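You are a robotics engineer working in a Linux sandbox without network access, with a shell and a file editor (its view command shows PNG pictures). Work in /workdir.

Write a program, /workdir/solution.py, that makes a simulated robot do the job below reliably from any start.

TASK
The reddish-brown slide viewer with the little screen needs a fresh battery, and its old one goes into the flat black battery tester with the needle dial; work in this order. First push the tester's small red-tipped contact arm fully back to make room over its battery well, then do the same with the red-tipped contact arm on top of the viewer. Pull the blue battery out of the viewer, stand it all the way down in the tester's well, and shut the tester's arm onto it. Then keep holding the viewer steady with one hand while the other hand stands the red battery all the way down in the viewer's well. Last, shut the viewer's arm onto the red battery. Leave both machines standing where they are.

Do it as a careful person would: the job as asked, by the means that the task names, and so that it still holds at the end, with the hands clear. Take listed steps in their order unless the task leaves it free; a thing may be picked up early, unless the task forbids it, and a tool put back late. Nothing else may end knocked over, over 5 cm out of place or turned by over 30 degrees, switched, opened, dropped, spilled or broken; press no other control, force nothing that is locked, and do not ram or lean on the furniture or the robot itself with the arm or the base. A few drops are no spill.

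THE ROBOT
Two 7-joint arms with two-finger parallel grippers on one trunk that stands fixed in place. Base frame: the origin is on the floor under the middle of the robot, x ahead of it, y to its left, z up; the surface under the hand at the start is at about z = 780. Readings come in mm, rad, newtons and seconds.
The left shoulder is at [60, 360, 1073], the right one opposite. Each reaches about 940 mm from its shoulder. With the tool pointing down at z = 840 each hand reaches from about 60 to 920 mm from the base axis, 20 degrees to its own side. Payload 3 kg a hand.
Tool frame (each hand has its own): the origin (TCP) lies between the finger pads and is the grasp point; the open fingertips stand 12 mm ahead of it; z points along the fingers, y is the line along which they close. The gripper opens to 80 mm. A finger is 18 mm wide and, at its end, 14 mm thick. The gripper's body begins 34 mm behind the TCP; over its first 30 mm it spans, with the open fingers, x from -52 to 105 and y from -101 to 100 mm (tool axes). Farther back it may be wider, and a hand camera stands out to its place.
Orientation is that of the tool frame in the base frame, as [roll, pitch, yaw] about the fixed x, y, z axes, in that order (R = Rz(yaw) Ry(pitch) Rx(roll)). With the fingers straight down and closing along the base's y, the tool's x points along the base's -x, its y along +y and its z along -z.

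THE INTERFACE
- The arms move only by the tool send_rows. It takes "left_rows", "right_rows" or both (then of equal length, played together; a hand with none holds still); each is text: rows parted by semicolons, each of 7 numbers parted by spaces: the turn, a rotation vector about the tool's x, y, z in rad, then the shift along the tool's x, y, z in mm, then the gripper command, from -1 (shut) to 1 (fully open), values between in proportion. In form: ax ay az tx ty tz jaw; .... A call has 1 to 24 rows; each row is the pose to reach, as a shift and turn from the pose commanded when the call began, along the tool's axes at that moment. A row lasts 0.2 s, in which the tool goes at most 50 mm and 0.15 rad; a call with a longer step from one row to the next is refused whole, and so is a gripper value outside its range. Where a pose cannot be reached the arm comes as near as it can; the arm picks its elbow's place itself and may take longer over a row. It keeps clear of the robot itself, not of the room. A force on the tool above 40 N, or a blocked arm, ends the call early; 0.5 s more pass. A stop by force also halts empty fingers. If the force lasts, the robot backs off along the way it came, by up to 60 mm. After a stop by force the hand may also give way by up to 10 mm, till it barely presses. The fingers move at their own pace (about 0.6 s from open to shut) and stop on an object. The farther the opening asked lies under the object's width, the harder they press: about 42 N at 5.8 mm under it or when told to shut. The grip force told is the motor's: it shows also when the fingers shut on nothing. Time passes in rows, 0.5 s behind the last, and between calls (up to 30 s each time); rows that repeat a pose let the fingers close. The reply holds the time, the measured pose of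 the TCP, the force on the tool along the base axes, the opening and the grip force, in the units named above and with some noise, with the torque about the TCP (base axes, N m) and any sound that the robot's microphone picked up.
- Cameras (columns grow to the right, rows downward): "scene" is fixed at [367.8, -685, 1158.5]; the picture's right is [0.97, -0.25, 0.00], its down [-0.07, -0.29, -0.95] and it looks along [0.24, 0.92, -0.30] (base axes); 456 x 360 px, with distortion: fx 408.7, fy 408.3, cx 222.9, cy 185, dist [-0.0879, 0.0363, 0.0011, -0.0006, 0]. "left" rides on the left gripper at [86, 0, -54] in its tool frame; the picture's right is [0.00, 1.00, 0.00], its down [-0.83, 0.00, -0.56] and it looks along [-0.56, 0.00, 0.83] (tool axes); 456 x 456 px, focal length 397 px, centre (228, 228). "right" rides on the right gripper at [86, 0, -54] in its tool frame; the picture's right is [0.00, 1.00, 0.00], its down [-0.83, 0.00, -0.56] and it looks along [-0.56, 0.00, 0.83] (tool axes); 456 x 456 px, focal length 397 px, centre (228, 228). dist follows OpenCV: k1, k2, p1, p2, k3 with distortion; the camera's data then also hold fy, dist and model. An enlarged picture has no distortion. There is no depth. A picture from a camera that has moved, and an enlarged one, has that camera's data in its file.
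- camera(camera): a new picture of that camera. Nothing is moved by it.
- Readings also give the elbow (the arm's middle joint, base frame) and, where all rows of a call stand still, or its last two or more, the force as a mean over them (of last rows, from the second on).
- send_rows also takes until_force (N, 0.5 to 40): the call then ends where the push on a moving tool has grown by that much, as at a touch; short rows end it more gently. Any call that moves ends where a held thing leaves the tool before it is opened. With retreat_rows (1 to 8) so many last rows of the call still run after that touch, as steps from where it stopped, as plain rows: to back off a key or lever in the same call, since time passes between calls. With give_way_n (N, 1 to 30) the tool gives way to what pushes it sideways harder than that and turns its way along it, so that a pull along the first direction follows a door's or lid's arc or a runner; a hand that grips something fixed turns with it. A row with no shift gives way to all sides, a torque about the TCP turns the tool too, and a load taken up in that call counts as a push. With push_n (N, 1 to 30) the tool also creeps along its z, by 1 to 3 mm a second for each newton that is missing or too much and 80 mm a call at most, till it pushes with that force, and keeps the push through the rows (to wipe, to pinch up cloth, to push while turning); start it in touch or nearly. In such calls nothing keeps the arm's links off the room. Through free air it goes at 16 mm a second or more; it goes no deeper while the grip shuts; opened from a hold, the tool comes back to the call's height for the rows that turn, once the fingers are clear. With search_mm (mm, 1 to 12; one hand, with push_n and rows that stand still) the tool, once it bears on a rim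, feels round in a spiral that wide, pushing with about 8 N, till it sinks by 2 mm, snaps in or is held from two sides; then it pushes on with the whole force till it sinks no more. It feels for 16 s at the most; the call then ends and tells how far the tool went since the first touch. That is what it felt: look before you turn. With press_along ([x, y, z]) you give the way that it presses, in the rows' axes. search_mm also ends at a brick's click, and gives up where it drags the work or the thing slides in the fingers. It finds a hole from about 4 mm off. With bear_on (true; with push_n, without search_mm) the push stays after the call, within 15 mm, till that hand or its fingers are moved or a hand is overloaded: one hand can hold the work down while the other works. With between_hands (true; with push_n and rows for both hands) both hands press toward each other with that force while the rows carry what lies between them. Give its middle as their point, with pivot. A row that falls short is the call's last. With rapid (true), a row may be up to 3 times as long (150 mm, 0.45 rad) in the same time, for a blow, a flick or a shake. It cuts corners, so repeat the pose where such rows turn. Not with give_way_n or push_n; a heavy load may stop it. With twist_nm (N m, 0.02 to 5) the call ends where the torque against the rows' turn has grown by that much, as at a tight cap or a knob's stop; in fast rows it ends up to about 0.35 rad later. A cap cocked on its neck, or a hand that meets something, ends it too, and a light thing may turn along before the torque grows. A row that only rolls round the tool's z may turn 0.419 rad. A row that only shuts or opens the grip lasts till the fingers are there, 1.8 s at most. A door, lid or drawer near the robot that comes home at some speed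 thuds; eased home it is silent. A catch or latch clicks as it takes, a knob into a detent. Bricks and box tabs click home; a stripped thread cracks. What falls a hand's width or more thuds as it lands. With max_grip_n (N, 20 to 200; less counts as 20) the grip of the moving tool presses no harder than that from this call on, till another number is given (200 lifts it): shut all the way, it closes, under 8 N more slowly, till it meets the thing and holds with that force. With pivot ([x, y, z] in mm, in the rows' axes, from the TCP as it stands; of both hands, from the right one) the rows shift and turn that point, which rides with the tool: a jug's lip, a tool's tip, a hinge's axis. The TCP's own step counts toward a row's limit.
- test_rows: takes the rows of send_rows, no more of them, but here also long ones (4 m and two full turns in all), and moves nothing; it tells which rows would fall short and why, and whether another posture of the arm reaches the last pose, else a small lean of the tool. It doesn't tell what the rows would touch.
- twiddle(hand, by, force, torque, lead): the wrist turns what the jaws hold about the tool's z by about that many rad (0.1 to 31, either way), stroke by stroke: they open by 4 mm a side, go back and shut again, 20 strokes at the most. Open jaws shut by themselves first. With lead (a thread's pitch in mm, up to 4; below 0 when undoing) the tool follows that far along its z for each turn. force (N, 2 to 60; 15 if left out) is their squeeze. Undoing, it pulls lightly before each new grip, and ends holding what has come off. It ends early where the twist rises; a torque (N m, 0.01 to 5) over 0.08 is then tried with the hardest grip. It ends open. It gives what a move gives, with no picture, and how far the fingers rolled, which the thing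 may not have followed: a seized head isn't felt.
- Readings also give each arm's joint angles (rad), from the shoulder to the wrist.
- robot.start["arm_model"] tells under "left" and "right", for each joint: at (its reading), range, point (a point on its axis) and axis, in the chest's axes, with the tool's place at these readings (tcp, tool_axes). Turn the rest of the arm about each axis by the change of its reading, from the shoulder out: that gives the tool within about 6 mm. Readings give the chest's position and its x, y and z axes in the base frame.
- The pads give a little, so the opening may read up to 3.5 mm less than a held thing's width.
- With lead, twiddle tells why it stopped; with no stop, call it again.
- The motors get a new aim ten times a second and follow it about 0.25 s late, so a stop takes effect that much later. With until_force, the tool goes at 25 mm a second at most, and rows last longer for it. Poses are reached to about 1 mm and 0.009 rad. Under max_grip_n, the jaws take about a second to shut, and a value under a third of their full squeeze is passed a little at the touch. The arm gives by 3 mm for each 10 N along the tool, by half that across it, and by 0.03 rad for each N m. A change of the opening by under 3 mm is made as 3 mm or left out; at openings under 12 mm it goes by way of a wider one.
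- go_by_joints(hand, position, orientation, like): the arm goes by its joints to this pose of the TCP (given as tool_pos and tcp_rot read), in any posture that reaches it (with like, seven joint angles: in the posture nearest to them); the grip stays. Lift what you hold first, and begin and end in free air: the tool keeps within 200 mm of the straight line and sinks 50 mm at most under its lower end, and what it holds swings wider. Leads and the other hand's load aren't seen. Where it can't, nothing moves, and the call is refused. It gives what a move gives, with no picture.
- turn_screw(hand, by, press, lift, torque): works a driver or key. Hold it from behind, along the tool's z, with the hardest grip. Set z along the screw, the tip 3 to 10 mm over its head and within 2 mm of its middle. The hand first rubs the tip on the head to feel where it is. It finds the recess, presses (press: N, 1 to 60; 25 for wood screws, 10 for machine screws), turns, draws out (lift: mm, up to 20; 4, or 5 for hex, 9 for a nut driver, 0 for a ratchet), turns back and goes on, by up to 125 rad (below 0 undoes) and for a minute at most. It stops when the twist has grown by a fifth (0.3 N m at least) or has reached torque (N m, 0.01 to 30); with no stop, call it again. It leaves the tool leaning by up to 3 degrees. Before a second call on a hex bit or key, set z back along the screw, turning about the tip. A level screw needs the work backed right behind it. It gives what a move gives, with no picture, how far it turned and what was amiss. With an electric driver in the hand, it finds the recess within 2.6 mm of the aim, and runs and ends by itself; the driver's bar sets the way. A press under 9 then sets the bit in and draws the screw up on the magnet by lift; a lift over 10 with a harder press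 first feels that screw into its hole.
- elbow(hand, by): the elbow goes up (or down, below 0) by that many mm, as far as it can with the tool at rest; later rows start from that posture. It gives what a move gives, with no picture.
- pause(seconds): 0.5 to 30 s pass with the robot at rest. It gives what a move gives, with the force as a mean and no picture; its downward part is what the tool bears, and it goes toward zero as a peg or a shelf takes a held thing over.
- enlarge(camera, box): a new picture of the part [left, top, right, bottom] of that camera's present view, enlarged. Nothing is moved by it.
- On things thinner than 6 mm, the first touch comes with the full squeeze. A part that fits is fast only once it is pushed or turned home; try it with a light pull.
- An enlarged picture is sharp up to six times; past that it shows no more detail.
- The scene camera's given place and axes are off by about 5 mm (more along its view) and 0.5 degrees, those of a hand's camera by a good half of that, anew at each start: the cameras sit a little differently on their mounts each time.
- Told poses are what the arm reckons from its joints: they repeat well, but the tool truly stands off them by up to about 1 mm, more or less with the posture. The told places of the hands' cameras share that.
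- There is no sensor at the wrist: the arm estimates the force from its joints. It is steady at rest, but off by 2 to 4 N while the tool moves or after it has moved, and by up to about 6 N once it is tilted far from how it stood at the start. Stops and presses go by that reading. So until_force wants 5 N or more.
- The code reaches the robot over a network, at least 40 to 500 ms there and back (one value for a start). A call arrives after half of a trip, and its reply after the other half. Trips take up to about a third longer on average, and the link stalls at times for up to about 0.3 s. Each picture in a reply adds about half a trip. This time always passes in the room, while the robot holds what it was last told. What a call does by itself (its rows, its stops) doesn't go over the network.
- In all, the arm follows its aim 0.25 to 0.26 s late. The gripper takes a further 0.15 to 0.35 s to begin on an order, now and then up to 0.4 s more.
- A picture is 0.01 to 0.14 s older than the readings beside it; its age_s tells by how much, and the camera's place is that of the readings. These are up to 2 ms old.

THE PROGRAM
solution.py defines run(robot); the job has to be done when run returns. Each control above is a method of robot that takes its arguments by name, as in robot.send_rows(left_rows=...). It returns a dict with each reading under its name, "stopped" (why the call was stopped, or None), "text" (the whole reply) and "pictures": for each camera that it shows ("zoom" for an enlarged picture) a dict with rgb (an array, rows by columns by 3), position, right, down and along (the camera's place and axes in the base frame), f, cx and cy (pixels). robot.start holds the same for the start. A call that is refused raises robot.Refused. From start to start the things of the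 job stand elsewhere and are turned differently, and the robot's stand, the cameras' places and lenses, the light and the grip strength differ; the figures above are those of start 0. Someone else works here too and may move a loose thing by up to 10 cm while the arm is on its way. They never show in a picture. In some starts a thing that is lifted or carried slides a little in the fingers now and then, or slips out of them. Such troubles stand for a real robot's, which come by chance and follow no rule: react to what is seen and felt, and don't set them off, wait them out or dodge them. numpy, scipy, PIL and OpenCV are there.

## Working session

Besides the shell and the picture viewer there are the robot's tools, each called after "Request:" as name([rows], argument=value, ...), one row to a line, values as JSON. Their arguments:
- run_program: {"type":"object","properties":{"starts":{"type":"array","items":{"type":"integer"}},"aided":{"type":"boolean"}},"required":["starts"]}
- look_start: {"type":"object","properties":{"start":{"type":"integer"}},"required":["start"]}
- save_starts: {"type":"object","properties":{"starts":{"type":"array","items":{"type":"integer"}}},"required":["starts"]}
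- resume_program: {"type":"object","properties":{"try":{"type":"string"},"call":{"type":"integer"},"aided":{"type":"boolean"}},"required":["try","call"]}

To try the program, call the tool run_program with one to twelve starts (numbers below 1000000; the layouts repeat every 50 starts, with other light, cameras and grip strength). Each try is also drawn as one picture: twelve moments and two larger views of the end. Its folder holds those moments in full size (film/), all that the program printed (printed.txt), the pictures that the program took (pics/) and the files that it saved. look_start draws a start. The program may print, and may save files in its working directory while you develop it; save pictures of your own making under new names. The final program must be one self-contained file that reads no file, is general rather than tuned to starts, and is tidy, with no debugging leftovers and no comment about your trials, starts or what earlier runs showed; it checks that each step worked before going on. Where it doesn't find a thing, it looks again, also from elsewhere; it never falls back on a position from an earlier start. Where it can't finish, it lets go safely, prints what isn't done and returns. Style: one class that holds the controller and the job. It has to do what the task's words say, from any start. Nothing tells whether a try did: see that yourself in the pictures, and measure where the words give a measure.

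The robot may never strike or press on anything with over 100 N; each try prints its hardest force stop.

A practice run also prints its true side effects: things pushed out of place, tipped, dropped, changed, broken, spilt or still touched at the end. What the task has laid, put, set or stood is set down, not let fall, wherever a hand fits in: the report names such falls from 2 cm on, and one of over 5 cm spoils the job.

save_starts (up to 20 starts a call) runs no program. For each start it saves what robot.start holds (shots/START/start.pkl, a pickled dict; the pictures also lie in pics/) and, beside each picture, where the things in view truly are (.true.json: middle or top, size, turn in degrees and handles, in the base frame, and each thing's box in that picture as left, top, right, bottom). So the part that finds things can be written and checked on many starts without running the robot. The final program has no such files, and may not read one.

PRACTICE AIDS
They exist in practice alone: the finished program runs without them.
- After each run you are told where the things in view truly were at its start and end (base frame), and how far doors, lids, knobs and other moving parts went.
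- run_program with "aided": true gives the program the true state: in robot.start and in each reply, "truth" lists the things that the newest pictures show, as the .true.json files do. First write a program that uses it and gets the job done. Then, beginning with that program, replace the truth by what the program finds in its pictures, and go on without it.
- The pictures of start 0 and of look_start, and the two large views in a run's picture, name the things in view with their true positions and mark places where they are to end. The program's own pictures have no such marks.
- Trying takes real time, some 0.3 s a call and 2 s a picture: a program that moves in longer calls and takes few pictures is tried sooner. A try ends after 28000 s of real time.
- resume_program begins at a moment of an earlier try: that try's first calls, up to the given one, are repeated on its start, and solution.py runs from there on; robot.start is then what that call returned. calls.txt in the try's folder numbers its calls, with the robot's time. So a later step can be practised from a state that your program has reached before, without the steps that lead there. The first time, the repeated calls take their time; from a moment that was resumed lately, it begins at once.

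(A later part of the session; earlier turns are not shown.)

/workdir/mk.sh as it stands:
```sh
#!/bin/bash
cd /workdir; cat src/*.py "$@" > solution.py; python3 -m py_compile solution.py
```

Request:
run_program(starts=[615,602,624,611,607,640], aided=true)

```text
start 615: the program ran to its end; ended at 390 s after 220 calls; force stops 0; side effects: none; picture: runs/046_start615/film.png
truly, at the start (base frame, mm): tester contact arm middle [577.0, 140.0, 846.0], turned to -0.0 degrees (shut 0.0, open 100.0); viewer contact arm middle [706.0, -306.0, 877.0], turned to 1.8 degrees (shut 0.0, open 100.0); battery middle [705.0, -299.0, 850.0], turned -177.0 degrees; tester well top [585.0, 140.0, 795.0], turned -90.0 degrees; slide viewer middle [665.0, -318.0, 827.0], turned 3.0 degrees; battery middle [627.0, -88.0, 805.0], turned -10.0 degrees; viewer battery well top [705.0, -298.0, 825.0], turned 3.0 degrees; test key middle [560.0, 202.0, 824.0], slid to -0.0 (shut 0.0, open 4.0); battery tester middle [580.0, 180.0, 812.0], turned -90.0 degrees; old statement middle [722.0, 160.0, 780.0], turned -92.0 degrees; viewer switch middle [707.0, -367.0, 816.0], turned to 0.0 degrees (shut 0.0, open 60.0); book plate middle [722.0, 335.0, 780.0], turned -88.0 degrees
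truly, at the end (base frame, mm): tester contact arm middle [578.0, 141.0, 847.0], turned to 1.5 degrees (shut 0.0, open 100.0); viewer contact arm middle [702.0, -302.0, 877.0], turned to 1.4 degrees (shut 0.0, open 100.0); battery middle [586.0, 142.0, 820.0], turned 111.0 degrees; tester well top [585.0, 141.0, 795.0], turned -90.0 degrees; slide viewer middle [662.0, -316.0, 827.0], turned 5.0 degrees; battery middle [701.0, -295.0, 850.0], turned -114.0 degrees; viewer battery well top [701.0, -295.0, 825.0], turned 5.0 degrees; test key middle [560.0, 203.0, 824.0], slid to -0.0 (shut 0.0, open 4.0); viewer switch middle [705.0, -363.0, 816.0], turned to 0.0 degrees (shut 0.0, open 60.0); battery tester middle [580.0, 181.0, 812.0], turned -90.0 degrees
truly, parts that move: tester contact arm turns from 0 (shut) to 100 (open) degrees: -0 at the start, -0 to 100 on the way, 1.5 at the end; viewer contact arm turns from 0 (shut) to 100 (open) degrees: 1.8 at the start, 1.2 to 100 on the way, 1.4 at the end; test key slides from 0 (shut) to 4 (open) mm: -0 at the start, -0 to -0 on the way, -0 at the end; viewer switch turns from 0 (shut) to 60 (open) degrees: 0 at the start, 0 to 0 on the way, 0 at the end; tare key slides from 0 (shut) to 4 (open) mm: -0 at the start, -0 to -0 on the way, -0 at the end; desk stapler lever turns from 0 (shut) to 36 (open) degrees: -0 at the start, -0 to -0 on the way, -0 at the end; number wheel turns from 0 (shut) to 270 (open) degrees: 0 at the start, 0 to 0 on the way, 0 at the end; sorting table left drawer slides from 0 (shut) to 288 (open) mm: 0 at the start, 0 to 0 on the way, 0 at the end

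start 602: the program ran to its end; ended at 444 s after 244 calls; force stops 0; side effects: none; picture: runs/046_start602/film.png
truly, at the start (base frame, mm): tester contact arm middle [577.0, 90.0, 846.0], turned to -0.0 degrees (shut 0.0, open 100.0); viewer contact arm middle [647.0, -357.0, 877.0], turned to 1.8 degrees (shut 0.0, open 100.0); battery middle [654.0, -360.0, 850.0], turned 64.0 degrees; tester well top [585.0, 90.0, 795.0], turned -90.0 degrees; slide viewer middle [656.0, -316.0, 827.0], turned -116.0 degrees; battery middle [682.0, -108.0, 805.0], turned 170.0 degrees; viewer battery well top [654.0, -360.0, 825.0], turned -116.0 degrees; viewer switch middle [592.0, -329.0, 816.0], turned to 0.0 degrees (shut 0.0, open 60.0); test key middle [560.0, 152.0, 824.0], slid to -0.0 (shut 0.0, open 4.0); battery tester middle [580.0, 130.0, 812.0], turned -90.0 degrees; rechargeable battery middle [800.0, -390.0, 805.0], turned -71.0 degrees; rechargeable battery middle [800.0, -435.0, 805.0], turned -180.0 degrees; battery middle [800.0, -480.0, 805.0], turned -157.0 degrees; old statement middle [722.0, 110.0, 780.0], turned -92.0 degrees
truly, at the end (base frame, mm): tester contact arm middle [578.0, 90.0, 847.0], turned to 1.6 degrees (shut 0.0, open 100.0); viewer contact arm middle [648.0, -357.0, 877.0], turned to 1.5 degrees (shut 0.0, open 100.0); battery middle [586.0, 89.0, 820.0], turned 47.0 degrees; tester well top [585.0, 90.0, 795.0], turned -90.0 degrees; slide viewer middle [656.0, -315.0, 827.0], turned -115.0 degrees; battery middle [653.0, -361.0, 850.0], turned 100.0 degrees; viewer battery well top [654.0, -360.0, 825.0], turned -115.0 degrees; viewer switch middle [593.0, -328.0, 816.0], turned to 0.0 degrees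 (shut 0.0, open 60.0); test key middle [560.0, 152.0, 824.0], slid to -0.0 (shut 0.0, open 4.0)
truly, parts that move: tester contact arm turns from 0 (shut) to 100 (open) degrees: -0 at the start, -0 to 100 on the way, 1.6 at the end; viewer contact arm turns from 0 (shut) to 100 (open) degrees: 1.8 at the start, 1.1 to 100 on the way, 1.5 at the end; viewer switch turns from 0 (shut) to 60 (open) degrees: 0 at the start, 0 to 0 on the way, 0 at the end; test key slides from 0 (shut) to 4 (open) mm: -0 at the start, -0 to -0 on the way, -0 at the end; tare key slides from 0 (shut) to 4 (open) mm: -0 at the start, -0 to -0 on the way, -0 at the end; number wheel turns from 0 (shut) to 270 (open) degrees: 0 at the start, 0 to 0 on the way, 0 at the end; sorting table left drawer slides from 0 (shut) to 288 (open) mm: 0 at the start, 0 to 0 on the way, 0 at the end; repeat switch slides from 0 (shut) to 30 (open) mm: 0 at the start, 0 to 0 on the way, 0 at the end

start 624: the program ran to its end; ended at 416 s after 220 calls; force stops 0; side effects: none; picture: runs/046_start624/film.png
truly, at the start (base frame, mm): tester contact arm middle [577.0, 140.0, 846.0], turned to -0.0 degrees (shut 0.0, open 100.0); viewer contact arm middle [730.0, -145.0, 877.0], turned to 1.8 degrees (shut 0.0, open 100.0); battery middle [725.0, -150.0, 850.0], turned -41.0 degrees; tester well top [585.0, 140.0, 795.0], turned -90.0 degrees; slide viewer middle [767.0, -164.0, 827.0], turned 139.0 degrees; battery middle [425.0, 1.0, 805.0], turned -7.0 degrees; viewer battery well top [725.0, -150.0, 825.0], turned 139.0 degrees; test key middle [560.0, 202.0, 824.0], slid to -0.0 (shut 0.0, open 4.0); battery tester middle [580.0, 180.0, 812.0], turned -90.0 degrees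; old statement middle [722.0, 160.0, 780.0], turned -92.0 degrees; book plate middle [722.0, 335.0, 780.0], turned -88.0 degrees; seed envelope middle [850.0, 160.0, 780.0], turned -89.0 degrees; rechargeable battery middle [800.0, -340.0, 805.0], turned -71.0 degrees; rechargeable battery middle [800.0, -385.0, 805.0], turned -180.0 degrees; tare key middle [702.0, 486.0, 805.0], slid to -0.0 (shut 0.0, open 4.0); battery middle [800.0, -430.0, 805.0], turned -157.0 degrees
truly, at the end (base frame, mm): tester contact arm middle [612.0, 140.0, 873.0], turned to 100.0 degrees (shut 0.0, open 100.0); viewer contact arm middle [708.0, -171.0, 903.0], turned to 100.0 degrees (shut 0.0, open 100.0); tester well top [586.0, 140.0, 795.0], turned -90.0 degrees; slide viewer middle [768.0, -165.0, 827.0], turned 139.0 degrees; battery middle [425.0, 1.0, 805.0], turned -7.0 degrees; viewer battery well top [726.0, -151.0, 825.0], turned 139.0 degrees; stamp pad middle [550.0, 550.0, 787.0], turned 90.0 degrees; test key middle [560.0, 202.0, 824.0], slid to -0.0 (shut 0.0, open 4.0); tare key middle [702.0, 486.0, 805.0], slid to -0.0 (shut 0.0, open 4.0); battery tester middle [581.0, 180.0, 812.0], turned -90.0 degrees
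truly, parts that move: tester contact arm turns from 0 (shut) to 100 (open) degrees: -0 at the start, -0 to 100 on the way, 100 at the end; viewer contact arm turns from 0 (shut) to 100 (open) degrees: 1.8 at the start, 1.8 to 100 on the way, 100 at the end; test key slides from 0 (shut) to 4 (open) mm: -0 at the start, -0 to -0 on the way, -0 at the end; tare key slides from 0 (shut) to 4 (open) mm: -0 at the start, -0 to -0 on the way, -0 at the end; viewer switch turns from 0 (shut) to 60 (open) degrees: 0 at the start, 0 to 0 on the way, 0 at the end; desk stapler lever turns from 0 (shut) to 36 (open) degrees: -0 at the start, -0 to -0 on the way, -0 at the end; seal press lever turns from 0 (shut) to 36 (open) degrees: -0 at the start, -0 to -0 on the way, -0 at the end; coin counter switch slides from 0 (shut) to 25 (open) mm: 0 at the start, 0 to 0 on the way, 0 at the end
Stopped: the blue battery would not go into the tester. Not done: move the blue battery into the tester; shut the tester's contact arm; stand the red battery in the viewer; shut the viewer's contact arm.

start 611: the program ran to its end; ended at 362 s after 179 calls; force stops 0; side effects: none; picture: runs/046_start611/film.png
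truly, at the start (base frame, mm): tester contact arm middle [627.0, 90.0, 846.0], turned to -0.0 degrees (shut 0.0, open 100.0); viewer contact arm middle [459.0, -102.0, 877.0], turned to 1.8 degrees (shut 0.0, open 100.0); battery middle [458.0, -110.0, 850.0], turned -11.0 degrees; tester well top [635.0, 90.0, 795.0], turned -90.0 degrees; slide viewer middle [502.0, -101.0, 827.0], turned 169.0 degrees; battery middle [544.0, 107.0, 805.0], turned 34.0 degrees; viewer battery well top [458.0, -110.0, 825.0], turned 169.0 degrees; test key middle [610.0, 152.0, 824.0], slid to -0.0 (shut 0.0, open 4.0); battery tester middle [630.0, 130.0, 812.0], turned -90.0 degrees; book plate middle [772.0, 285.0, 780.0], turned -88.0 degrees; old statement middle [772.0, 110.0, 780.0], turned -92.0 degrees; rechargeable battery middle [850.0, -390.0, 805.0], turned -71.0 degrees; tare key middle [752.0, 436.0, 805.0], slid to -0.0 (shut 0.0, open 4.0); rechargeable battery middle [850.0, -435.0, 805.0], turned -180.0 degrees; stamp pad middle [600.0, 500.0, 787.0], turned 90.0 degrees; battery middle [850.0, -480.0, 805.0], turned -157.0 degrees
truly, at the end (base frame, mm): tester contact arm middle [627.0, 95.0, 847.0], turned to 1.5 degrees (shut 0.0, open 100.0); viewer contact arm middle [459.0, -103.0, 877.0], turned to 1.4 degrees (shut 0.0, open 100.0); battery middle [635.0, 95.0, 820.0], turned 116.0 degrees; tester well top [635.0, 95.0, 795.0], turned -91.0 degrees; slide viewer middle [502.0, -101.0, 827.0], turned 169.0 degrees; battery middle [457.0, -111.0, 850.0], turned -159.0 degrees; viewer battery well top [458.0, -110.0, 825.0], turned 169.0 degrees; stamp pad middle [600.0, 500.0, 787.0], turned 90.0 degrees
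truly, parts that move: tester contact arm turns from 0 (shut) to 100 (open) degrees: -0 at the start, -0 to 100 on the way, 1.5 at the end; viewer contact arm turns from 0 (shut) to 100 (open) degrees: 1.8 at the start, 1.2 to 100 on the way, 1.4 at the end; test key slides from 0 (shut) to 4 (open) mm: -0 at the start, -0 to -0 on the way, -0 at the end; tare key slides from 0 (shut) to 4 (open) mm: -0 at the start, -0 to -0 on the way, -0 at the end; sorting table left drawer slides from 0 (shut) to 288 (open) mm: 0 at the start, 0 to 0 on the way, 0 at the end; viewer switch turns from 0 (shut) to 60 (open) degrees: 0 at the start, 0 to 0 on the way, 0 at the end; sorting table middle drawer slides from 0 (shut) to 288 (open) mm: 0 at the start, 0 to 0 on the way, 0 at the end; seal press lever turns from 0 (shut) to 36 (open) degrees: -0 at the start, -0 to -0 on the way, -0 at the end

start 607: the program ran to its end; ended at 587 s after 309 calls; force stops 0; side effects: none; picture: runs/046_start607/film.png
truly, at the start (base frame, mm): tester contact arm middle [677.0, 240.0, 846.0], turned to -0.0 degrees (shut 0.0, open 100.0); viewer contact arm middle [685.0, -143.0, 877.0], turned to 1.8 degrees (shut 0.0, open 100.0); battery middle [691.0, -148.0, 850.0], turned 50.0 degrees; tester well top [685.0, 240.0, 795.0], turned -90.0 degrees; slide viewer middle [703.0, -105.0, 827.0], turned -130.0 degrees; battery middle [722.0, 143.0, 805.0], turned -52.0 degrees; viewer battery well top [691.0, -148.0, 825.0], turned -130.0 degrees; viewer switch middle [639.0, -102.0, 816.0], turned to 0.0 degrees (shut 0.0, open 60.0); test key middle [660.0, 302.0, 824.0], slid to -0.0 (shut 0.0, open 4.0); battery tester middle [680.0, 280.0, 812.0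], turned -90.0 degrees; old statement middle [822.0, 260.0, 780.0], turned -92.0 degrees
truly, at the end (base frame, mm): tester contact arm middle [681.0, 239.0, 847.0], turned to 1.3 degrees (shut 0.0, open 100.0); viewer contact arm middle [713.0, -162.0, 903.0], turned to 100.0 degrees (shut 0.0, open 100.0); battery middle [688.0, 239.0, 820.0], turned 36.0 degrees; tester well top [689.0, 239.0, 795.0], turned -88.0 degrees; slide viewer middle [705.0, -102.0, 827.0], turned -129.0 degrees; battery middle [620.0, 75.0, 793.0], turned -55.0 degrees; viewer battery well top [693.0, -145.0, 825.0], turned -129.0 degrees; test key middle [662.0, 300.0, 824.0], slid to -0.0 (shut 0.0, open 4.0); stamp pad middle [650.0, 650.0, 787.0], turned 90.0 degrees
truly, parts that move: tester contact arm turns from 0 (shut) to 100 (open) degrees: -0 at the start, -0 to 100 on the way, 1.3 at the end; viewer contact arm turns from 0 (shut) to 100 (open) degrees: 1.8 at the start, 1.8 to 100 on the way, 100 at the end; viewer switch turns from 0 (shut) to 60 (open) degrees: 0 at the start, 0 to 0 on the way, 0 at the end; test key slides from 0 (shut) to 4 (open) mm: -0 at the start, -0 to -0 on the way, -0 at the end; tare key slides from 0 (shut) to 4 (open) mm: -0 at the start, -0 to -0 on the way, -0 at the end
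Stopped: the red battery would not go into the viewer. Not done: stand the red battery in the viewer; shut the viewer's contact arm.

start 640: the program ran to its end; ended at 416 s after 207 calls; force stops 0; side effects: none; picture: runs/046_start640/film.png
truly, at the start (base frame, mm): tester contact arm middle [577.0, 140.0, 846.0], turned to -0.0 degrees (shut 0.0, open 100.0); viewer contact arm middle [696.0, -215.0, 877.0], turned to 1.8 degrees (shut 0.0, open 100.0); battery middle [703.0, -214.0, 850.0], turned 96.0 degrees; tester well top [585.0, 140.0, 795.0], turned -90.0 degrees; slide viewer middle [682.0, -175.0, 827.0], turned -84.0 degrees; battery middle [499.0, 78.0, 805.0], turned 158.0 degrees; viewer battery well top [703.0, -214.0, 825.0], turned -84.0 degrees; viewer switch middle [635.0, -219.0, 816.0], turned to 0.0 degrees (shut 0.0, open 60.0); test key middle [560.0, 202.0, 824.0], slid to -0.0 (shut 0.0, open 4.0); battery tester middle [580.0, 180.0, 812.0], turned -90.0 degrees; old statement middle [722.0, 160.0, 780.0], turned -92.0 degrees; book plate middle [722.0, 335.0, 780.0], turned -88.0 degrees; rechargeable battery middle [800.0, -340.0, 805.0], turned -71.0 degrees; rechargeable battery middle [800.0, -385.0, 805.0], turned -180.0 degrees; seed envelope middle [850.0, 160.0, 780.0], turned -89.0 degrees; battery middle [800.0, -430.0, 805.0], turned -157.0 degrees
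truly, at the end (base frame, mm): tester contact arm middle [578.0, 140.0, 847.0], turned to 1.7 degrees (shut 0.0, open 100.0); viewer contact arm middle [696.0, -211.0, 877.0], turned to 1.5 degrees (shut 0.0, open 100.0); battery middle [586.0, 141.0, 820.0], turned 89.0 degrees; tester well top [586.0, 140.0, 795.0], turned -90.0 degrees; slide viewer middle [682.0, -171.0, 827.0], turned -84.0 degrees; battery middle [705.0, -210.0, 850.0], turned 107.0 degrees; viewer battery well top [703.0, -210.0, 825.0], turned -84.0 degrees; stamp pad middle [550.0, 550.0, 787.0], turned 90.0 degrees; test key middle [560.0, 202.0, 824.0], slid to -0.0 (shut 0.0, open 4.0); tare key middle [702.0, 486.0, 805.0], slid to -0.0 (shut 0.0, open 4.0); viewer switch middle [635.0, -215.0, 816.0], turned to 0.0 degrees (shut 0.0, open 60.0)
truly, parts that move: tester contact arm turns from 0 (shut) to 100 (open) degrees: -0 at the start, -0 to 100 on the way, 1.7 at the end; viewer contact arm turns from 0 (shut) to 100 (open) degrees: 1.8 at the start, 1.2 to 100 on the way, 1.5 at the end; viewer switch turns from 0 (shut) to 60 (open) degrees: 0 at the start, 0 to 0 on the way, 0 at the end; test key slides from 0 (shut) to 4 (open) mm: -0 at the start, -0 to -0 on the way, -0 at the end; tare key slides from 0 (shut) to 4 (open) mm: -0 at the start, -0 to -0 on the way, -0 at the end; sorting table left drawer slides from 0 (shut) to 288 (open) mm: 0 at the start, 0 to 0 on the way, 0 at the end; seal press lever turns from 0 (shut) to 36 (open) degrees: -0 at the start, -0 to -0 on the way, -0 at the end
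```

```bash
cd /workdir; ./mk.sh; for d in runs/046*; do echo "== $d"; grep -E "DROPPED|measure_clutter|LOST|passed its limit|> pick|grasp|NOROUTE" $d/log.txt | cut -c1-130 | awk '{printf "%s | ", substr($0,16)}' | sed -E 's/ +/ /g' | cut -c1-1300; echo; done
```

```text
== runs/046_start602
 = grasp right [654.4 -359.7 849.7 0.000 0.000] 955.42 -> None w 24.7 | DROPPED blue [217.8 -243.0 110.4] | > pick blue tester | > measure_clutter [805.2 -171.0] | = grasp right [804.1 -169.2 793.0 4.774 1.571] 881.98 -> None w 24.7 | > pick blue tester | = grasp right [500.8 -56.0 804.4 -1.541 0.000] 910.50 -> None w 24.7 | > pick red viewer | = grasp right [682.0 -107.6 804.7 0.000 0.000] 910.26 -> None w 24.7 | DROPPED red [188.1 -285.3 110.9] | > pick red viewer | > pick red viewer | > pick red viewer | = grasp right [762.3 -204.1 792.0 10.1 1.571] 880.68 -> None w 24.7 | > pick red viewer | = grasp left [546.7 -66.2 791.8 -2.930 1.571] 882.00 -> None w 24.7 | > pick red viewer | = grasp right [507.4 -49.9 804.6 -1.117 0.000] 910.50 -> None w 24.7 | 

== runs/046_start607
 = grasp right [693.3 -145.4 849.9 0.000 0.000] 955.44 -> None w 24.6 | DROPPED blue [123.6 -328.0 111.3] | > pick blue tester | > pick blue tester | = grasp right [823.7 -278.3 792.0 3.229 1.571] 881.57 -> None w 24.6 | > pick blue tester | > pick blue tester | > pick blue tester | = grasp right [626.6 143.5 805.3 9.0 0.000] 910.45 -> None w 24.6 | > pick red viewer | = grasp right [722.1 143.8 804.5 0.000 0.000] 910.90 -> None w 24.6 | DROPPED red [148.8 -325.2 110.3] | > pick red viewer | > pick red viewer | > pick red viewer | > pick red viewer | > pick red viewer | > pick red viewer | > pick red viewer | > pick red viewer | > pick red viewer | > pick red viewer | > pick red viewer | > pick red viewer | >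 pick red viewer | > pick red viewer | > measure_clutter [836.3 -86.9] | > pick red viewer | > pick red viewer | > pick red viewer | > pick red viewer | > pick red viewer | > pick red viewer | > pick red viewer | > pick red viewer | > pick red viewer | > pick red viewer | > pick red viewer | > pick red viewer | = grasp right [836.4 -86.7 791.2 82.7 1.571] 880.15 -> None w 24.6 | 

== runs/046_start611
 = grasp right [457.8 -110.7 849.9 0.000 0.000] 955.37 -> None w 24.5 | DROPPED blue [190.0 -280.4 110.7] | > pick blue tester | = grasp right [809.5 -184.5 792.7 3.074 1.571] 881.65 -> None w 24.5 | > pick red viewer | = grasp right [543.6 106.8 805.1 0.000 0.000] 910.53 -> None w 24.5 | DROPPED red [160.8 -354.3 110.6] | > pick red viewer | = grasp right [780.4 -264.1 792.8 3.466 1.571] 881.77 -> None w 24.5 | > pick red viewer | = grasp right [641.4 -246.0 804.7 2.362 0.000] 910.50 -> None w 24.5 | 

== runs/046_start615
 = grasp right [700.6 -294.1 850.1 0.000 0.000] 955.56 -> None w 24.9 | DROPPED blue [207.9 -388.3 111.8] | > pick blue tester | > measure_clutter [776.4 -242.3] | = grasp right [776.5 -242.7 792.7 2.856 1.571] 881.42 -> None w 24.6 | > pick blue tester | = grasp right [515.3 -9.3 792.9 2.961 1.571] 882.00 -> None w 24.9 | > pick red viewer | = grasp right [626.2 -88.8 805.1 0.000 0.000] 910.58 -> None w 24.6 | DROPPED red [226.0 -359.1 112.2] | > pick red viewer | > measure_clutter [795.2 -226.2] | > pick red viewer | > measure_clutter [806.2 -220.3] | > pick red viewer | > measure_clutter [794.7 -226.1] | = grasp right [795.4 -226.0 792.1 9.9 1.571] 880.69 -> None w 24.9 | > pick red viewer | = grasp right [540.7 -13.4 792.9 -3.153 1.571] 882.00 -> None w 24.9 | 

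== runs/046_start624
 = grasp right [726.3 -150.3 850.1 0.000 0.000] 955.31 -> None w 24.6 | DROPPED blue [234.8 -446.8 110.2] | > pick blue tester | > measure_clutter [822.2 -303.5] | > pick blue tester | > pick blue tester | > pick blue tester | > pick blue tester | > pick blue tester | > pick blue tester | > pick blue tester | > pick blue tester | > pick blue tester | > pick blue tester | > pick blue tester | > pick blue tester | > pick blue tester | > pick blue tester | > pick blue tester | > pick blue tester | > pick blue tester | > pick blue tester | > pick blue tester | > pick blue tester | > pick blue tester | > measure_clutter [807.6 -305.4] | > pick blue tester | > pick blue tester | > pick blue tester | > pick blue tester | > pick blue tester | 

== runs/046_start640
 = grasp right [704.5 -210.0 850.1 0.000 0.000] 955.53 -> None w 24.9 | DROPPED blue [172.0 -176.6 112.3] | > pick blue tester | = grasp right [744.0 -25.8 792.7 2.583 1.571] 881.92 -> None w 24.9 | > pick red viewer | > pick red viewer | = grasp right [498.2 136.2 805.1 0.000 0.000] 910.66 -> None w 24.9 | DROPPED red [230.4 -212.7 110.6] | > pick red viewer | > measure_clutter [803.6 -77.3] | = grasp left [802.6 -79.7 792.0 3.599 1.571] 881.35 -> None w 24.6 | > pick red viewer | = grasp right [554.8 -10.1 804.8 -0.337 0.000] 910.50 -> None w 24.9 | 
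```

```bash
cd /workdir; ls; cat mk.sh; wc -l src/*; ls runs | tail -30; cat dev/drop.py
```

```text
__pycache__
dev
lay.py
mk.sh
mont.py
pics
runs
shots
solution.py
src
src_v1
src_v10
src_v2
src_v3
src_v4
src_v5
src_v6
src_v7
src_v8
src_v9_before
start0
#!/bin/bash
cd /workdir; cat src/*.py "$@" > solution.py; python3 -m py_compile solution.py
  232 src/00_head.py
  163 src/10_kin.py
  182 src/20_plan.py
  178 src/30_move.py
  266 src/40_see.py
  135 src/50_look.py
  218 src/60_job.py
    4 src/90_run.py
 1378 total
040_start517
041_start600
041_start602
041_start607
041_start611
041_start615
041_start617
041_start623
041_start624
041_start626
041_start631
041_start632
041_start640
042_start371
042_start607
042_start615
042_start623
043_start371
043_start607
043_start615
044_start371
044_start607
044_start615
045_start615
046_start602
046_start607
046_start611
046_start615
046_start624
046_start640

_ins=B_.insert;DONE=set();RNG=np.random.default_rng()
def _ins2(self,hand,colour,name):
    if colour not in DONE and self.carried[hand]:
        DONE.add(colour);self.let_go()
        foot,axis=self.carried[hand]
        T=self.machine["tester"];x,y,heading=RNG.uniform((T[0]+120,T[1]-460,0),(T[0]+250,T[1]+200,2*np.pi),(900,3)).T
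        lean,tilt=np.arctan2(axis[0],-axis[2]),0.5
        turns=attitude(heading,lean-np.copysign(tilt,lean),np.pi)
        spots=np.c_[x,y,np.full(len(x),TABLE+92)]
        ok=np.array([self.support(p)==0 for p in spots])
        ways=self.feasible(hand,turns,from_above(spots-turns@(foot+axis*25))[:,1:],RNG.uniform(0,60,len(x))+100*~ok,lambda o,p:False,0.15,56)
        if ways and self.take_up(ways[0]) and self.carried[hand]:
            self.follow(hand,[ways[0]['path'][-1]],step=8);self.release(hand,56,ways[0]['path'][0,2])
            log(self,'DROPPED',colour,fmt(ways[0]['path'][-1]-T[:3]))
            return False
    return _ins(self,hand,colour,name)
B_.insert=_ins2
```

```bash
cd /workdir; cat src/60_job* src/90_run*
```

```text
    # ---------------------------------------------------------------- the job

    def engage(self, name, ways_for, gap, steady=True):
        """Bring a hand to the start of one of the ways, with the other one holding the machine steady, or None."""
        if not (steady and self.still_held()):
            self.let_go()
        way, hold = self.pair_up(name, ways_for) if steady else (next(iter(cheapest(ways_for(2))), None), None)
        if hold is not self.holding:
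            self.let_go()
        if way and self.carried[way["hand"]] and hold is not self.holding:
            self.take_up(way)
            if not self.carrier():
                return None
        if way and (hold is self.holding or self.hold(hold)):
            if not self.carried[way["hand"]]:
                self.set_jaw(way["hand"], gap)
            if np.linalg.norm(self.joints(way["hand"]) - way["joints"]) < 0.05 or self.take_up(way):
                return way
        self.let_go()
        return None

    def swing(self, name, opening):
        """Push the machine's contact arm fully back, or shut it onto the battery, harder with each attempt."""
        presses = 0
        for _ in range(8):
            way = self.engage(name, lambda effort: self.ways_to_swing(name, opening, effort), 0)
            if not (way and self.check_machine(self.view(way["hand"]), name)):
                continue
            hand, (origin, axes) = way["hand"], self.frame(name)
            path = origin + (self.opening_path if opening else self.shutting_path)(name, axes.T @ way["turn"]) @ axes.T
            onward = axes @ (arm_axes(ARM_OPEN)[2] if opening else -UP)
            depth, force = (1 + 2 * presses, 8) if opening else (8 + 3 * presses, 14 + 7 * presses)
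            if self.follow(hand, path[1:-1], step=[30, 6] + [9] * 8):
                self.follow(hand, [path[-1] + depth * onward], step=2, until_force=force)
                presses = min(presses + 1, 2)
            back = self.aim[hand][0] - 10 * onward
            self.follow(hand, [back, back + (20 if opening else 40) * UP - 25 * way["turn"][:, 2]], step=[10, 30])
            self.angle[name] = ARM_OPEN if opening else ARM_SHUT
            self.check_arm(hand, name)
            if (self.is_open if opening else self.is_shut)(name):
                self.angle[name] = ARM_OPEN if opening else ARM_SHUT
                return
        raise RuntimeError(f"the {name}'s contact arm would not {'open' if opening else 'shut'}")

    def grasp(self, hand, pose, height):
        """Close the fingers on the battery at a pose and lift it to a height."""
        self.set_jaw(hand, 0)
        (tcp, turn), width = self.tool(hand), self.state[hand + "_gripper_width"]
        if width > 1.5 * CELL_RADIUS:
            squared = np.array([1, 0, 1] if width < 3 * CELL_RADIUS else [0, 1, 0]) * (cell_ends(pose)[1] @ turn)
            axis = squared / np.linalg.norm(squared)
            self.carried[hand] = ((pose[:3] - tcp) @ turn * [1, 0, 1] - axis * CELL_LENGTH / 2, axis)
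        if not self.rise(hand, height):
            self.rise(hand, height)

    def release(self, hand, gap, height):
        self.carried[hand] = None
        self.set_jaw(hand, gap)
        self.rise(hand, height)

    def pull(self, source, name):
        """Take the battery out of one machine's well, with a grip that suits the named machine too."""
        onward = self.ways_at_well(name, 2)
        way = self.engage(source, lambda effort: favour(self.ways_at_well(source, effort), onward), CELL_GAP)
        if way and self.check_machine(self.view(way["hand"]), source):
            hand, foot = way["hand"], self.frame(source)[0] + FLOOR[source] * UP
            place = foot - grip_offset(way["turn"])
            self.follow(hand, [place + 70 * UP, place + 30 * UP], step=25)
            if self.follow(hand, [place], step=5, until_force=10):
                self.grasp(hand, cell_pose(foot, UP), way["path"][0, 2])
            else:
                self.rise(hand, way["path"][0, 2])
            self.loaded[source] = None

    def pick(self, colour, name):
        """Take up a loose battery, with a grip that suits the named machine, watching it on the way down."""
        self.let_go()
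        pose, ways = self.loose[colour], self.ways_to_pick(colour, 1) or self.ways_to_pick(colour, 4)
        if not ways:
            self.measure_clutter(pose[:2])
            ways = self.ways_to_pick(colour, 4)
        if pose[4] < 1:
            goal, _ = self.pair_up(name, lambda effort: favour(self.ways_at_well(name, effort), ways))
            ways = favour(ways, [goal] if goal else [])
        if not ways:
            self.loose.pop(colour)
            return
        way = cheapest(ways)[0]
        hand, height = way["hand"], way["path"][0, 2]
        self.set_jaw(hand, way["gap"])
        if not self.take_up(way):
            return
        for above in (32, 0) if lies(pose) else (32, 0, 0):
            fit = self.sight_loose(self.view(hand), colour, self.loose[colour])
            if not trusted(fit, 20, 0.4):
                self.loose.pop(colour)
                break
            self.loose[colour], moved = fit["pose"], fit["pose"] - pose
            if np.linalg.norm(moved[:3]) > 12 or np.abs(moved[3:]).max() > 0.15:
                break
            place = way["path"][-1] + moved[:3] + above * UP
            self.follow(hand, [place], step=5, until_force=10)
            if np.linalg.norm(self.tool(hand)[0] - place) > 5:
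                break
        else:
            return self.grasp(hand, self.loose.pop(colour), height)
        self.rise(hand, height)

    def set_down(self, hand, colour):
        """Put the carried battery on a free patch of the table."""
        self.let_go()
        for _ in range(5):
            way = next(iter(self.ways_to_set_down(hand)), None) if self.carried[hand] else None
            if not (way and self.take_up(way) and self.carried[hand]):
                continue
            if way["tilt"] or self.check_load(self.view(hand), colour, 0.12):
                (place, turn), (foot, axis) = self.aim[hand], self.carried[hand]
                pose, rest = cell_pose(place + turn @ foot, turn @ axis), TABLE + rest_height(way["tilt"])
                self.follow(hand, place + np.outer(rest - pose[2] + [8, -7], UP), step=[5, 2], until_force=7)
                self.loose[colour] = np.r_[pose[:2], rest, pose[3], way["tilt"]]
                return self.release(hand, self.state[hand + "_gripper_width"] + 22, place[2])

    def lower(self, hand, colour, name):
        """Stand the carried battery all the way down in the well beneath it and let go; on the rim, try aside."""
        height, depth = self.aim[hand][0][2], TOP[name] - FLOOR[name]

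        def seat():
            origin, axes = self.frame(name)
            foot, axis = self.carried[hand]
            return origin + axes @ nudge + (FLOOR[name] + 10) * UP - self.aim[hand][1] @ (foot + 10 * axis)

        for nudge in NUDGES:
            view = self.view(hand)
            if not (self.check_machine(view, name) and self.check_load(view, colour)):
                return False
            place = seat()
            above = self.follow(hand, place + np.outer([78, depth + 6], UP), step=5, until_force=8)
            if above and self.check_load(self.view(hand), colour) and (name == "tester" or self.still_held()):
                if np.linalg.norm(seat() - place) > 1.2:
                    place = seat()
                self.follow(hand, place + np.outer([depth + 4, depth - 4, 4, -8], UP), step=[3, 2, 5, 2], until_force=7)
                if self.carried[hand] and self.tool(hand)[0][2] < place[2] + 6:
                    self.release(hand, CELL_GAP, height)
                    return True
            self.rise(hand, height)
            if not above or name == "viewer" and not self.still_held():
                return False
        return False

    def insert(self, hand, colour, name):
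        """Stand the carried battery in the machine's well; if that fails, on the table, to be gripped afresh."""
        for _ in range(4):
            if not self.carried[hand]:
                return False
            way = self.engage(name, lambda effort: self.ways_at_well(name, effort), 0, name == "viewer")
            if way and self.lower(hand, colour, name):
                view, self.loaded[name] = self.view(hand), colour
                if not (self.check_machine(view, name) and self.in_well(view, colour, name)):
                    self.loaded[name] = None
                    self.find_cell(colour)
                return self.loaded[name] == colour
        self.set_down(hand, colour)
        if not self.carrier():
            self.check_arm(hand, name)
            if not self.is_open(name):
                self.swing(name, True)
        return False

    def bring(self, colour, name):
        """Get a battery from wherever it is into the machine's well."""
        for _ in range(30):
            source = next((source for source in self.loaded if self.loaded[source] == colour), None)
            if self.carrier():
                if self.insert(self.carrier(), colour, name):
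                    return
            elif source:
                self.pull(source, name)
            elif colour in self.loose:
                self.pick(colour, name)
                self.clutter = None
            else:
                self.find_cell(colour)
        raise RuntimeError(f"the {colour} battery would not go into the {name}")

    def survey(self):
        self.find_machines("viewer", "tester")
        self.back = self.machine["tester"][0] + BEHIND_TESTER
        self.find_cell("red")
        for hand in HANDS:
            self.calibrate(hand)
        for _ in range(3):
            hand = self.face("viewer", 0)
            if hand and self.check_machine(self.view(hand), "viewer"):
                break

    def stand_clear(self, colour):
        """Put down what is still carried and take both hands away."""
        self.let_go()
        if self.carrier():
            self.set_down(self.carrier(), colour)
        for hand in sorted(HANDS, key=lambda hand: -self.tool(hand)[0][2]):
            self.park(hand)

    def work(self):
        steps = [("find the machines and the red battery", self.survey),
                 ("push the tester's contact arm back", lambda: self.swing("tester", True)),
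                 ("push the viewer's contact arm back", lambda: self.swing("viewer", True)),
                 ("move the blue battery into the tester", lambda: self.bring("blue", "tester")),
                 ("shut the tester's contact arm", lambda: self.swing("tester", False)),
                 ("stand the red battery in the viewer", lambda: self.bring("red", "viewer")),
                 ("shut the viewer's contact arm", lambda: self.swing("viewer", False))]
        try:
            while steps:
                steps[0][1]()
                steps.pop(0)
        except (RuntimeError, self.robot.Refused) as trouble:
            print(f"Stopped: {trouble}. Not done: {'; '.join(words for words, _ in steps)}.")
        self.stand_clear("red" if self.loaded["tester"] else "blue")


def run(robot):
    BatterySwap(robot).work()
```

```bash
cd /workdir; cat src/50_look*
```

```text
    # ---------------------------------------------------------------- looking

    def face(self, name, lean, hands=HANDS, sector=ALL_ROUND):
        """Point a hand and its camera at a machine from a sector of the machine's frame. Gives the hand, or None."""
        origin, axes = self.frame(name)
        heading, extra = self.random.uniform((sector[0], -0.4), (sector[1], 0.4), (100, 2)).T
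        turns = axes @ attitude(heading, lean + extra, 0)
        places = origin + axes @ [-25, -8, TOP[name]] - 130 * turns[:, :, 2]
        ways = [way for hand in hands for way in self.feasible(
            hand, turns, places[:, None], 25 * np.abs(extra), lambda owner, part: False, 0.1, 80)]
        return next((way["hand"] for way in cheapest(self.nearby(ways))[:4] if self.take_up(way)), None)

    def overlook(self, hand, x, y):
        """Hold the hand's camera high above a place on the table, looking straight down."""
        swivel = np.linspace(-1.5, 1.5, 7)
        turns = attitude(np.pi + swivel, CAMERA_TILT, np.pi)
        places = np.array([x, y, TABLE + 480]) - turns @ CAMERA_PLACE
        ways = self.feasible(hand, turns, places[:, None], 18 * np.abs(swivel), lambda owner, part: False, 0, 80)
        return any(self.take_up(way) for way in ways[:2])

    def looks(self):
        """Pictures from where the hands are, from over each open and empty well, and from high above the table."""
        self.let_go()
        yield from map(self.view, HANDS)
        for name in list(self.machine):
            hand = self.is_open(name) and not self.loaded[name] and self.face(name, 0.2)
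            if hand:
                yield self.view(hand)
        for hand, x, y in LOOKOUTS:
            if self.overlook(hand, x, y):
                yield self.view(hand)

    def find_machines(self, *names):
        missing = list(names)
        for view in self.looks():
            for name in missing.copy():
                fit = self.seek_machine(view, name)
                if trusted(fit, 40, 0.75):
                    self.machine[name] = np.r_[fit["pose"][:2], TABLE, fit["pose"][3]]
                    missing.remove(name)
            if not missing:
                return
        raise RuntimeError(f"the {missing[0]} is nowhere to be seen")

    def find_cell(self, colour):
        """Look for a battery till it shows clearly; failing that, go by the best of the likely sightings."""
        fits = []
        for view in self.looks():
            for name in self.machine:
                if self.is_open(name) and not self.loaded[name] and self.in_well(view, colour, name):
                    self.loaded[name] = colour
                    return
            fit = self.seek_cell(view, colour)
            if trusted(fit, 30, 0.5):
                fits.append(fit)
                if fit["share"] > 0.62:
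                    break
        if not fits:
            raise RuntimeError(f"the {colour} battery is nowhere to be seen")
        self.loose[colour] = best_fit(fits, 30)["pose"]

    def measure_clutter(self, middle):
        """See what really stands round a place where the table may be crowded, for plans to go by."""
        for hand in HANDS if middle[1] > 0 else HANDS[::-1]:
            views = [self.view(hand) for back in (10, 90) if self.overlook(hand, middle[0] - back, middle[1])]
            if len(views) == 2:
                self.clutter = dict(middle=middle, points=cKDTree(self.sight_clutter(*views, middle)))
                return

    def calibrate(self, hand):
        """Roll the hand above a machine and work out from three pictures how its camera is mounted."""
        low, high = self.chain[hand]["low"][6], self.chain[hand]["high"][6]
        for name in ("tester", "tester", "viewer", "viewer"):
            if self.face(name, 0, [hand]):
                posture, fits = self.joints(hand), []
                rolls = (low + high) / 2 + np.array([-1.9, 0, 1.9])
                for roll in rolls if posture[6] < rolls[1] else rolls[::-1]:
                    way = np.r_[posture[:6], roll]
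                    if self.go(hand, way) or self.park(OTHER[hand]) and self.go(hand, way):
                        fits.append(self.sight_machine(self.view(hand), name, self.machine[name], 4))
                if sum(trusted(fit, 40) for fit in fits) == 3:
                    return self.fit_mount(hand, name, fits)
                self.find_machines(name)
        raise RuntimeError(f"the {hand} camera gets no clear view of either machine")

    def check_machine(self, view, name):
        """Correct the machine's pose by the picture. False if it has moved so that plans have to be made anew."""
        known = self.machine[name]
        way = self.eye(view)[0] - known[:3] - TOP[name] * UP
        if way[2] < 0.45 * np.linalg.norm(way):
            return True
        fit = self.sight_machine(view, name, known)
        if fit["shown"] < 20:
            return True
        if not trusted(fit, 20):
            self.find_machines(name)
            return False
        self.machine[name] = fit["pose"]
        return np.linalg.norm(fit["pose"][:2] - known[:2]) < 8 and abs(fit["pose"][3] - known[3]) < 0.08

    def check_arm(self, hand, name):
        """Read the contact arm's angle from a picture that shows it well, from one side after another if need be."""
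        for sector in (None, *ARM_SECTORS):
            if sector:
                self.let_go()
                hand = self.face(name, 0.5, sector=sector) or hand
            view = self.view(hand)
            if self.check_machine(view, name):
                fit = self.sight_arm(view, name)
                if trusted(fit, 10, 0.45) and fit["telling"] > 2.5:
                    self.angle[name] = fit["pose"][3]
                    return
        raise RuntimeError(f"the {name}'s contact arm can't be made out")

    def check_load(self, view, colour, tilt=0.05):
        """Correct the carried battery's place in the hand by the picture. True if it is there and upright."""
        hand = view["hand"]
        if not self.carried[hand]:
            return False
        fit = self.sight_load(view, colour)
        tcp, turn = self.tool(hand)
        if trusted(fit, 35, 0.45):
            foot, axis = cell_ends(fit["pose"])
            self.carried[hand] = ((foot - tcp) @ turn, axis @ turn)
        return turn[2] @ self.carried[hand][1] > np.cos(tilt)

    def in_well(self, view, colour, name):
        return trusted(self.sight_in_well(view, colour, name), 12, 0.45)

    def is_open(self, name):
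        return self.angle[name] > ARM_OPEN - 0.028

    def is_shut(self, name):
        return self.angle[name] < ARM_SHUT + 0.04
```

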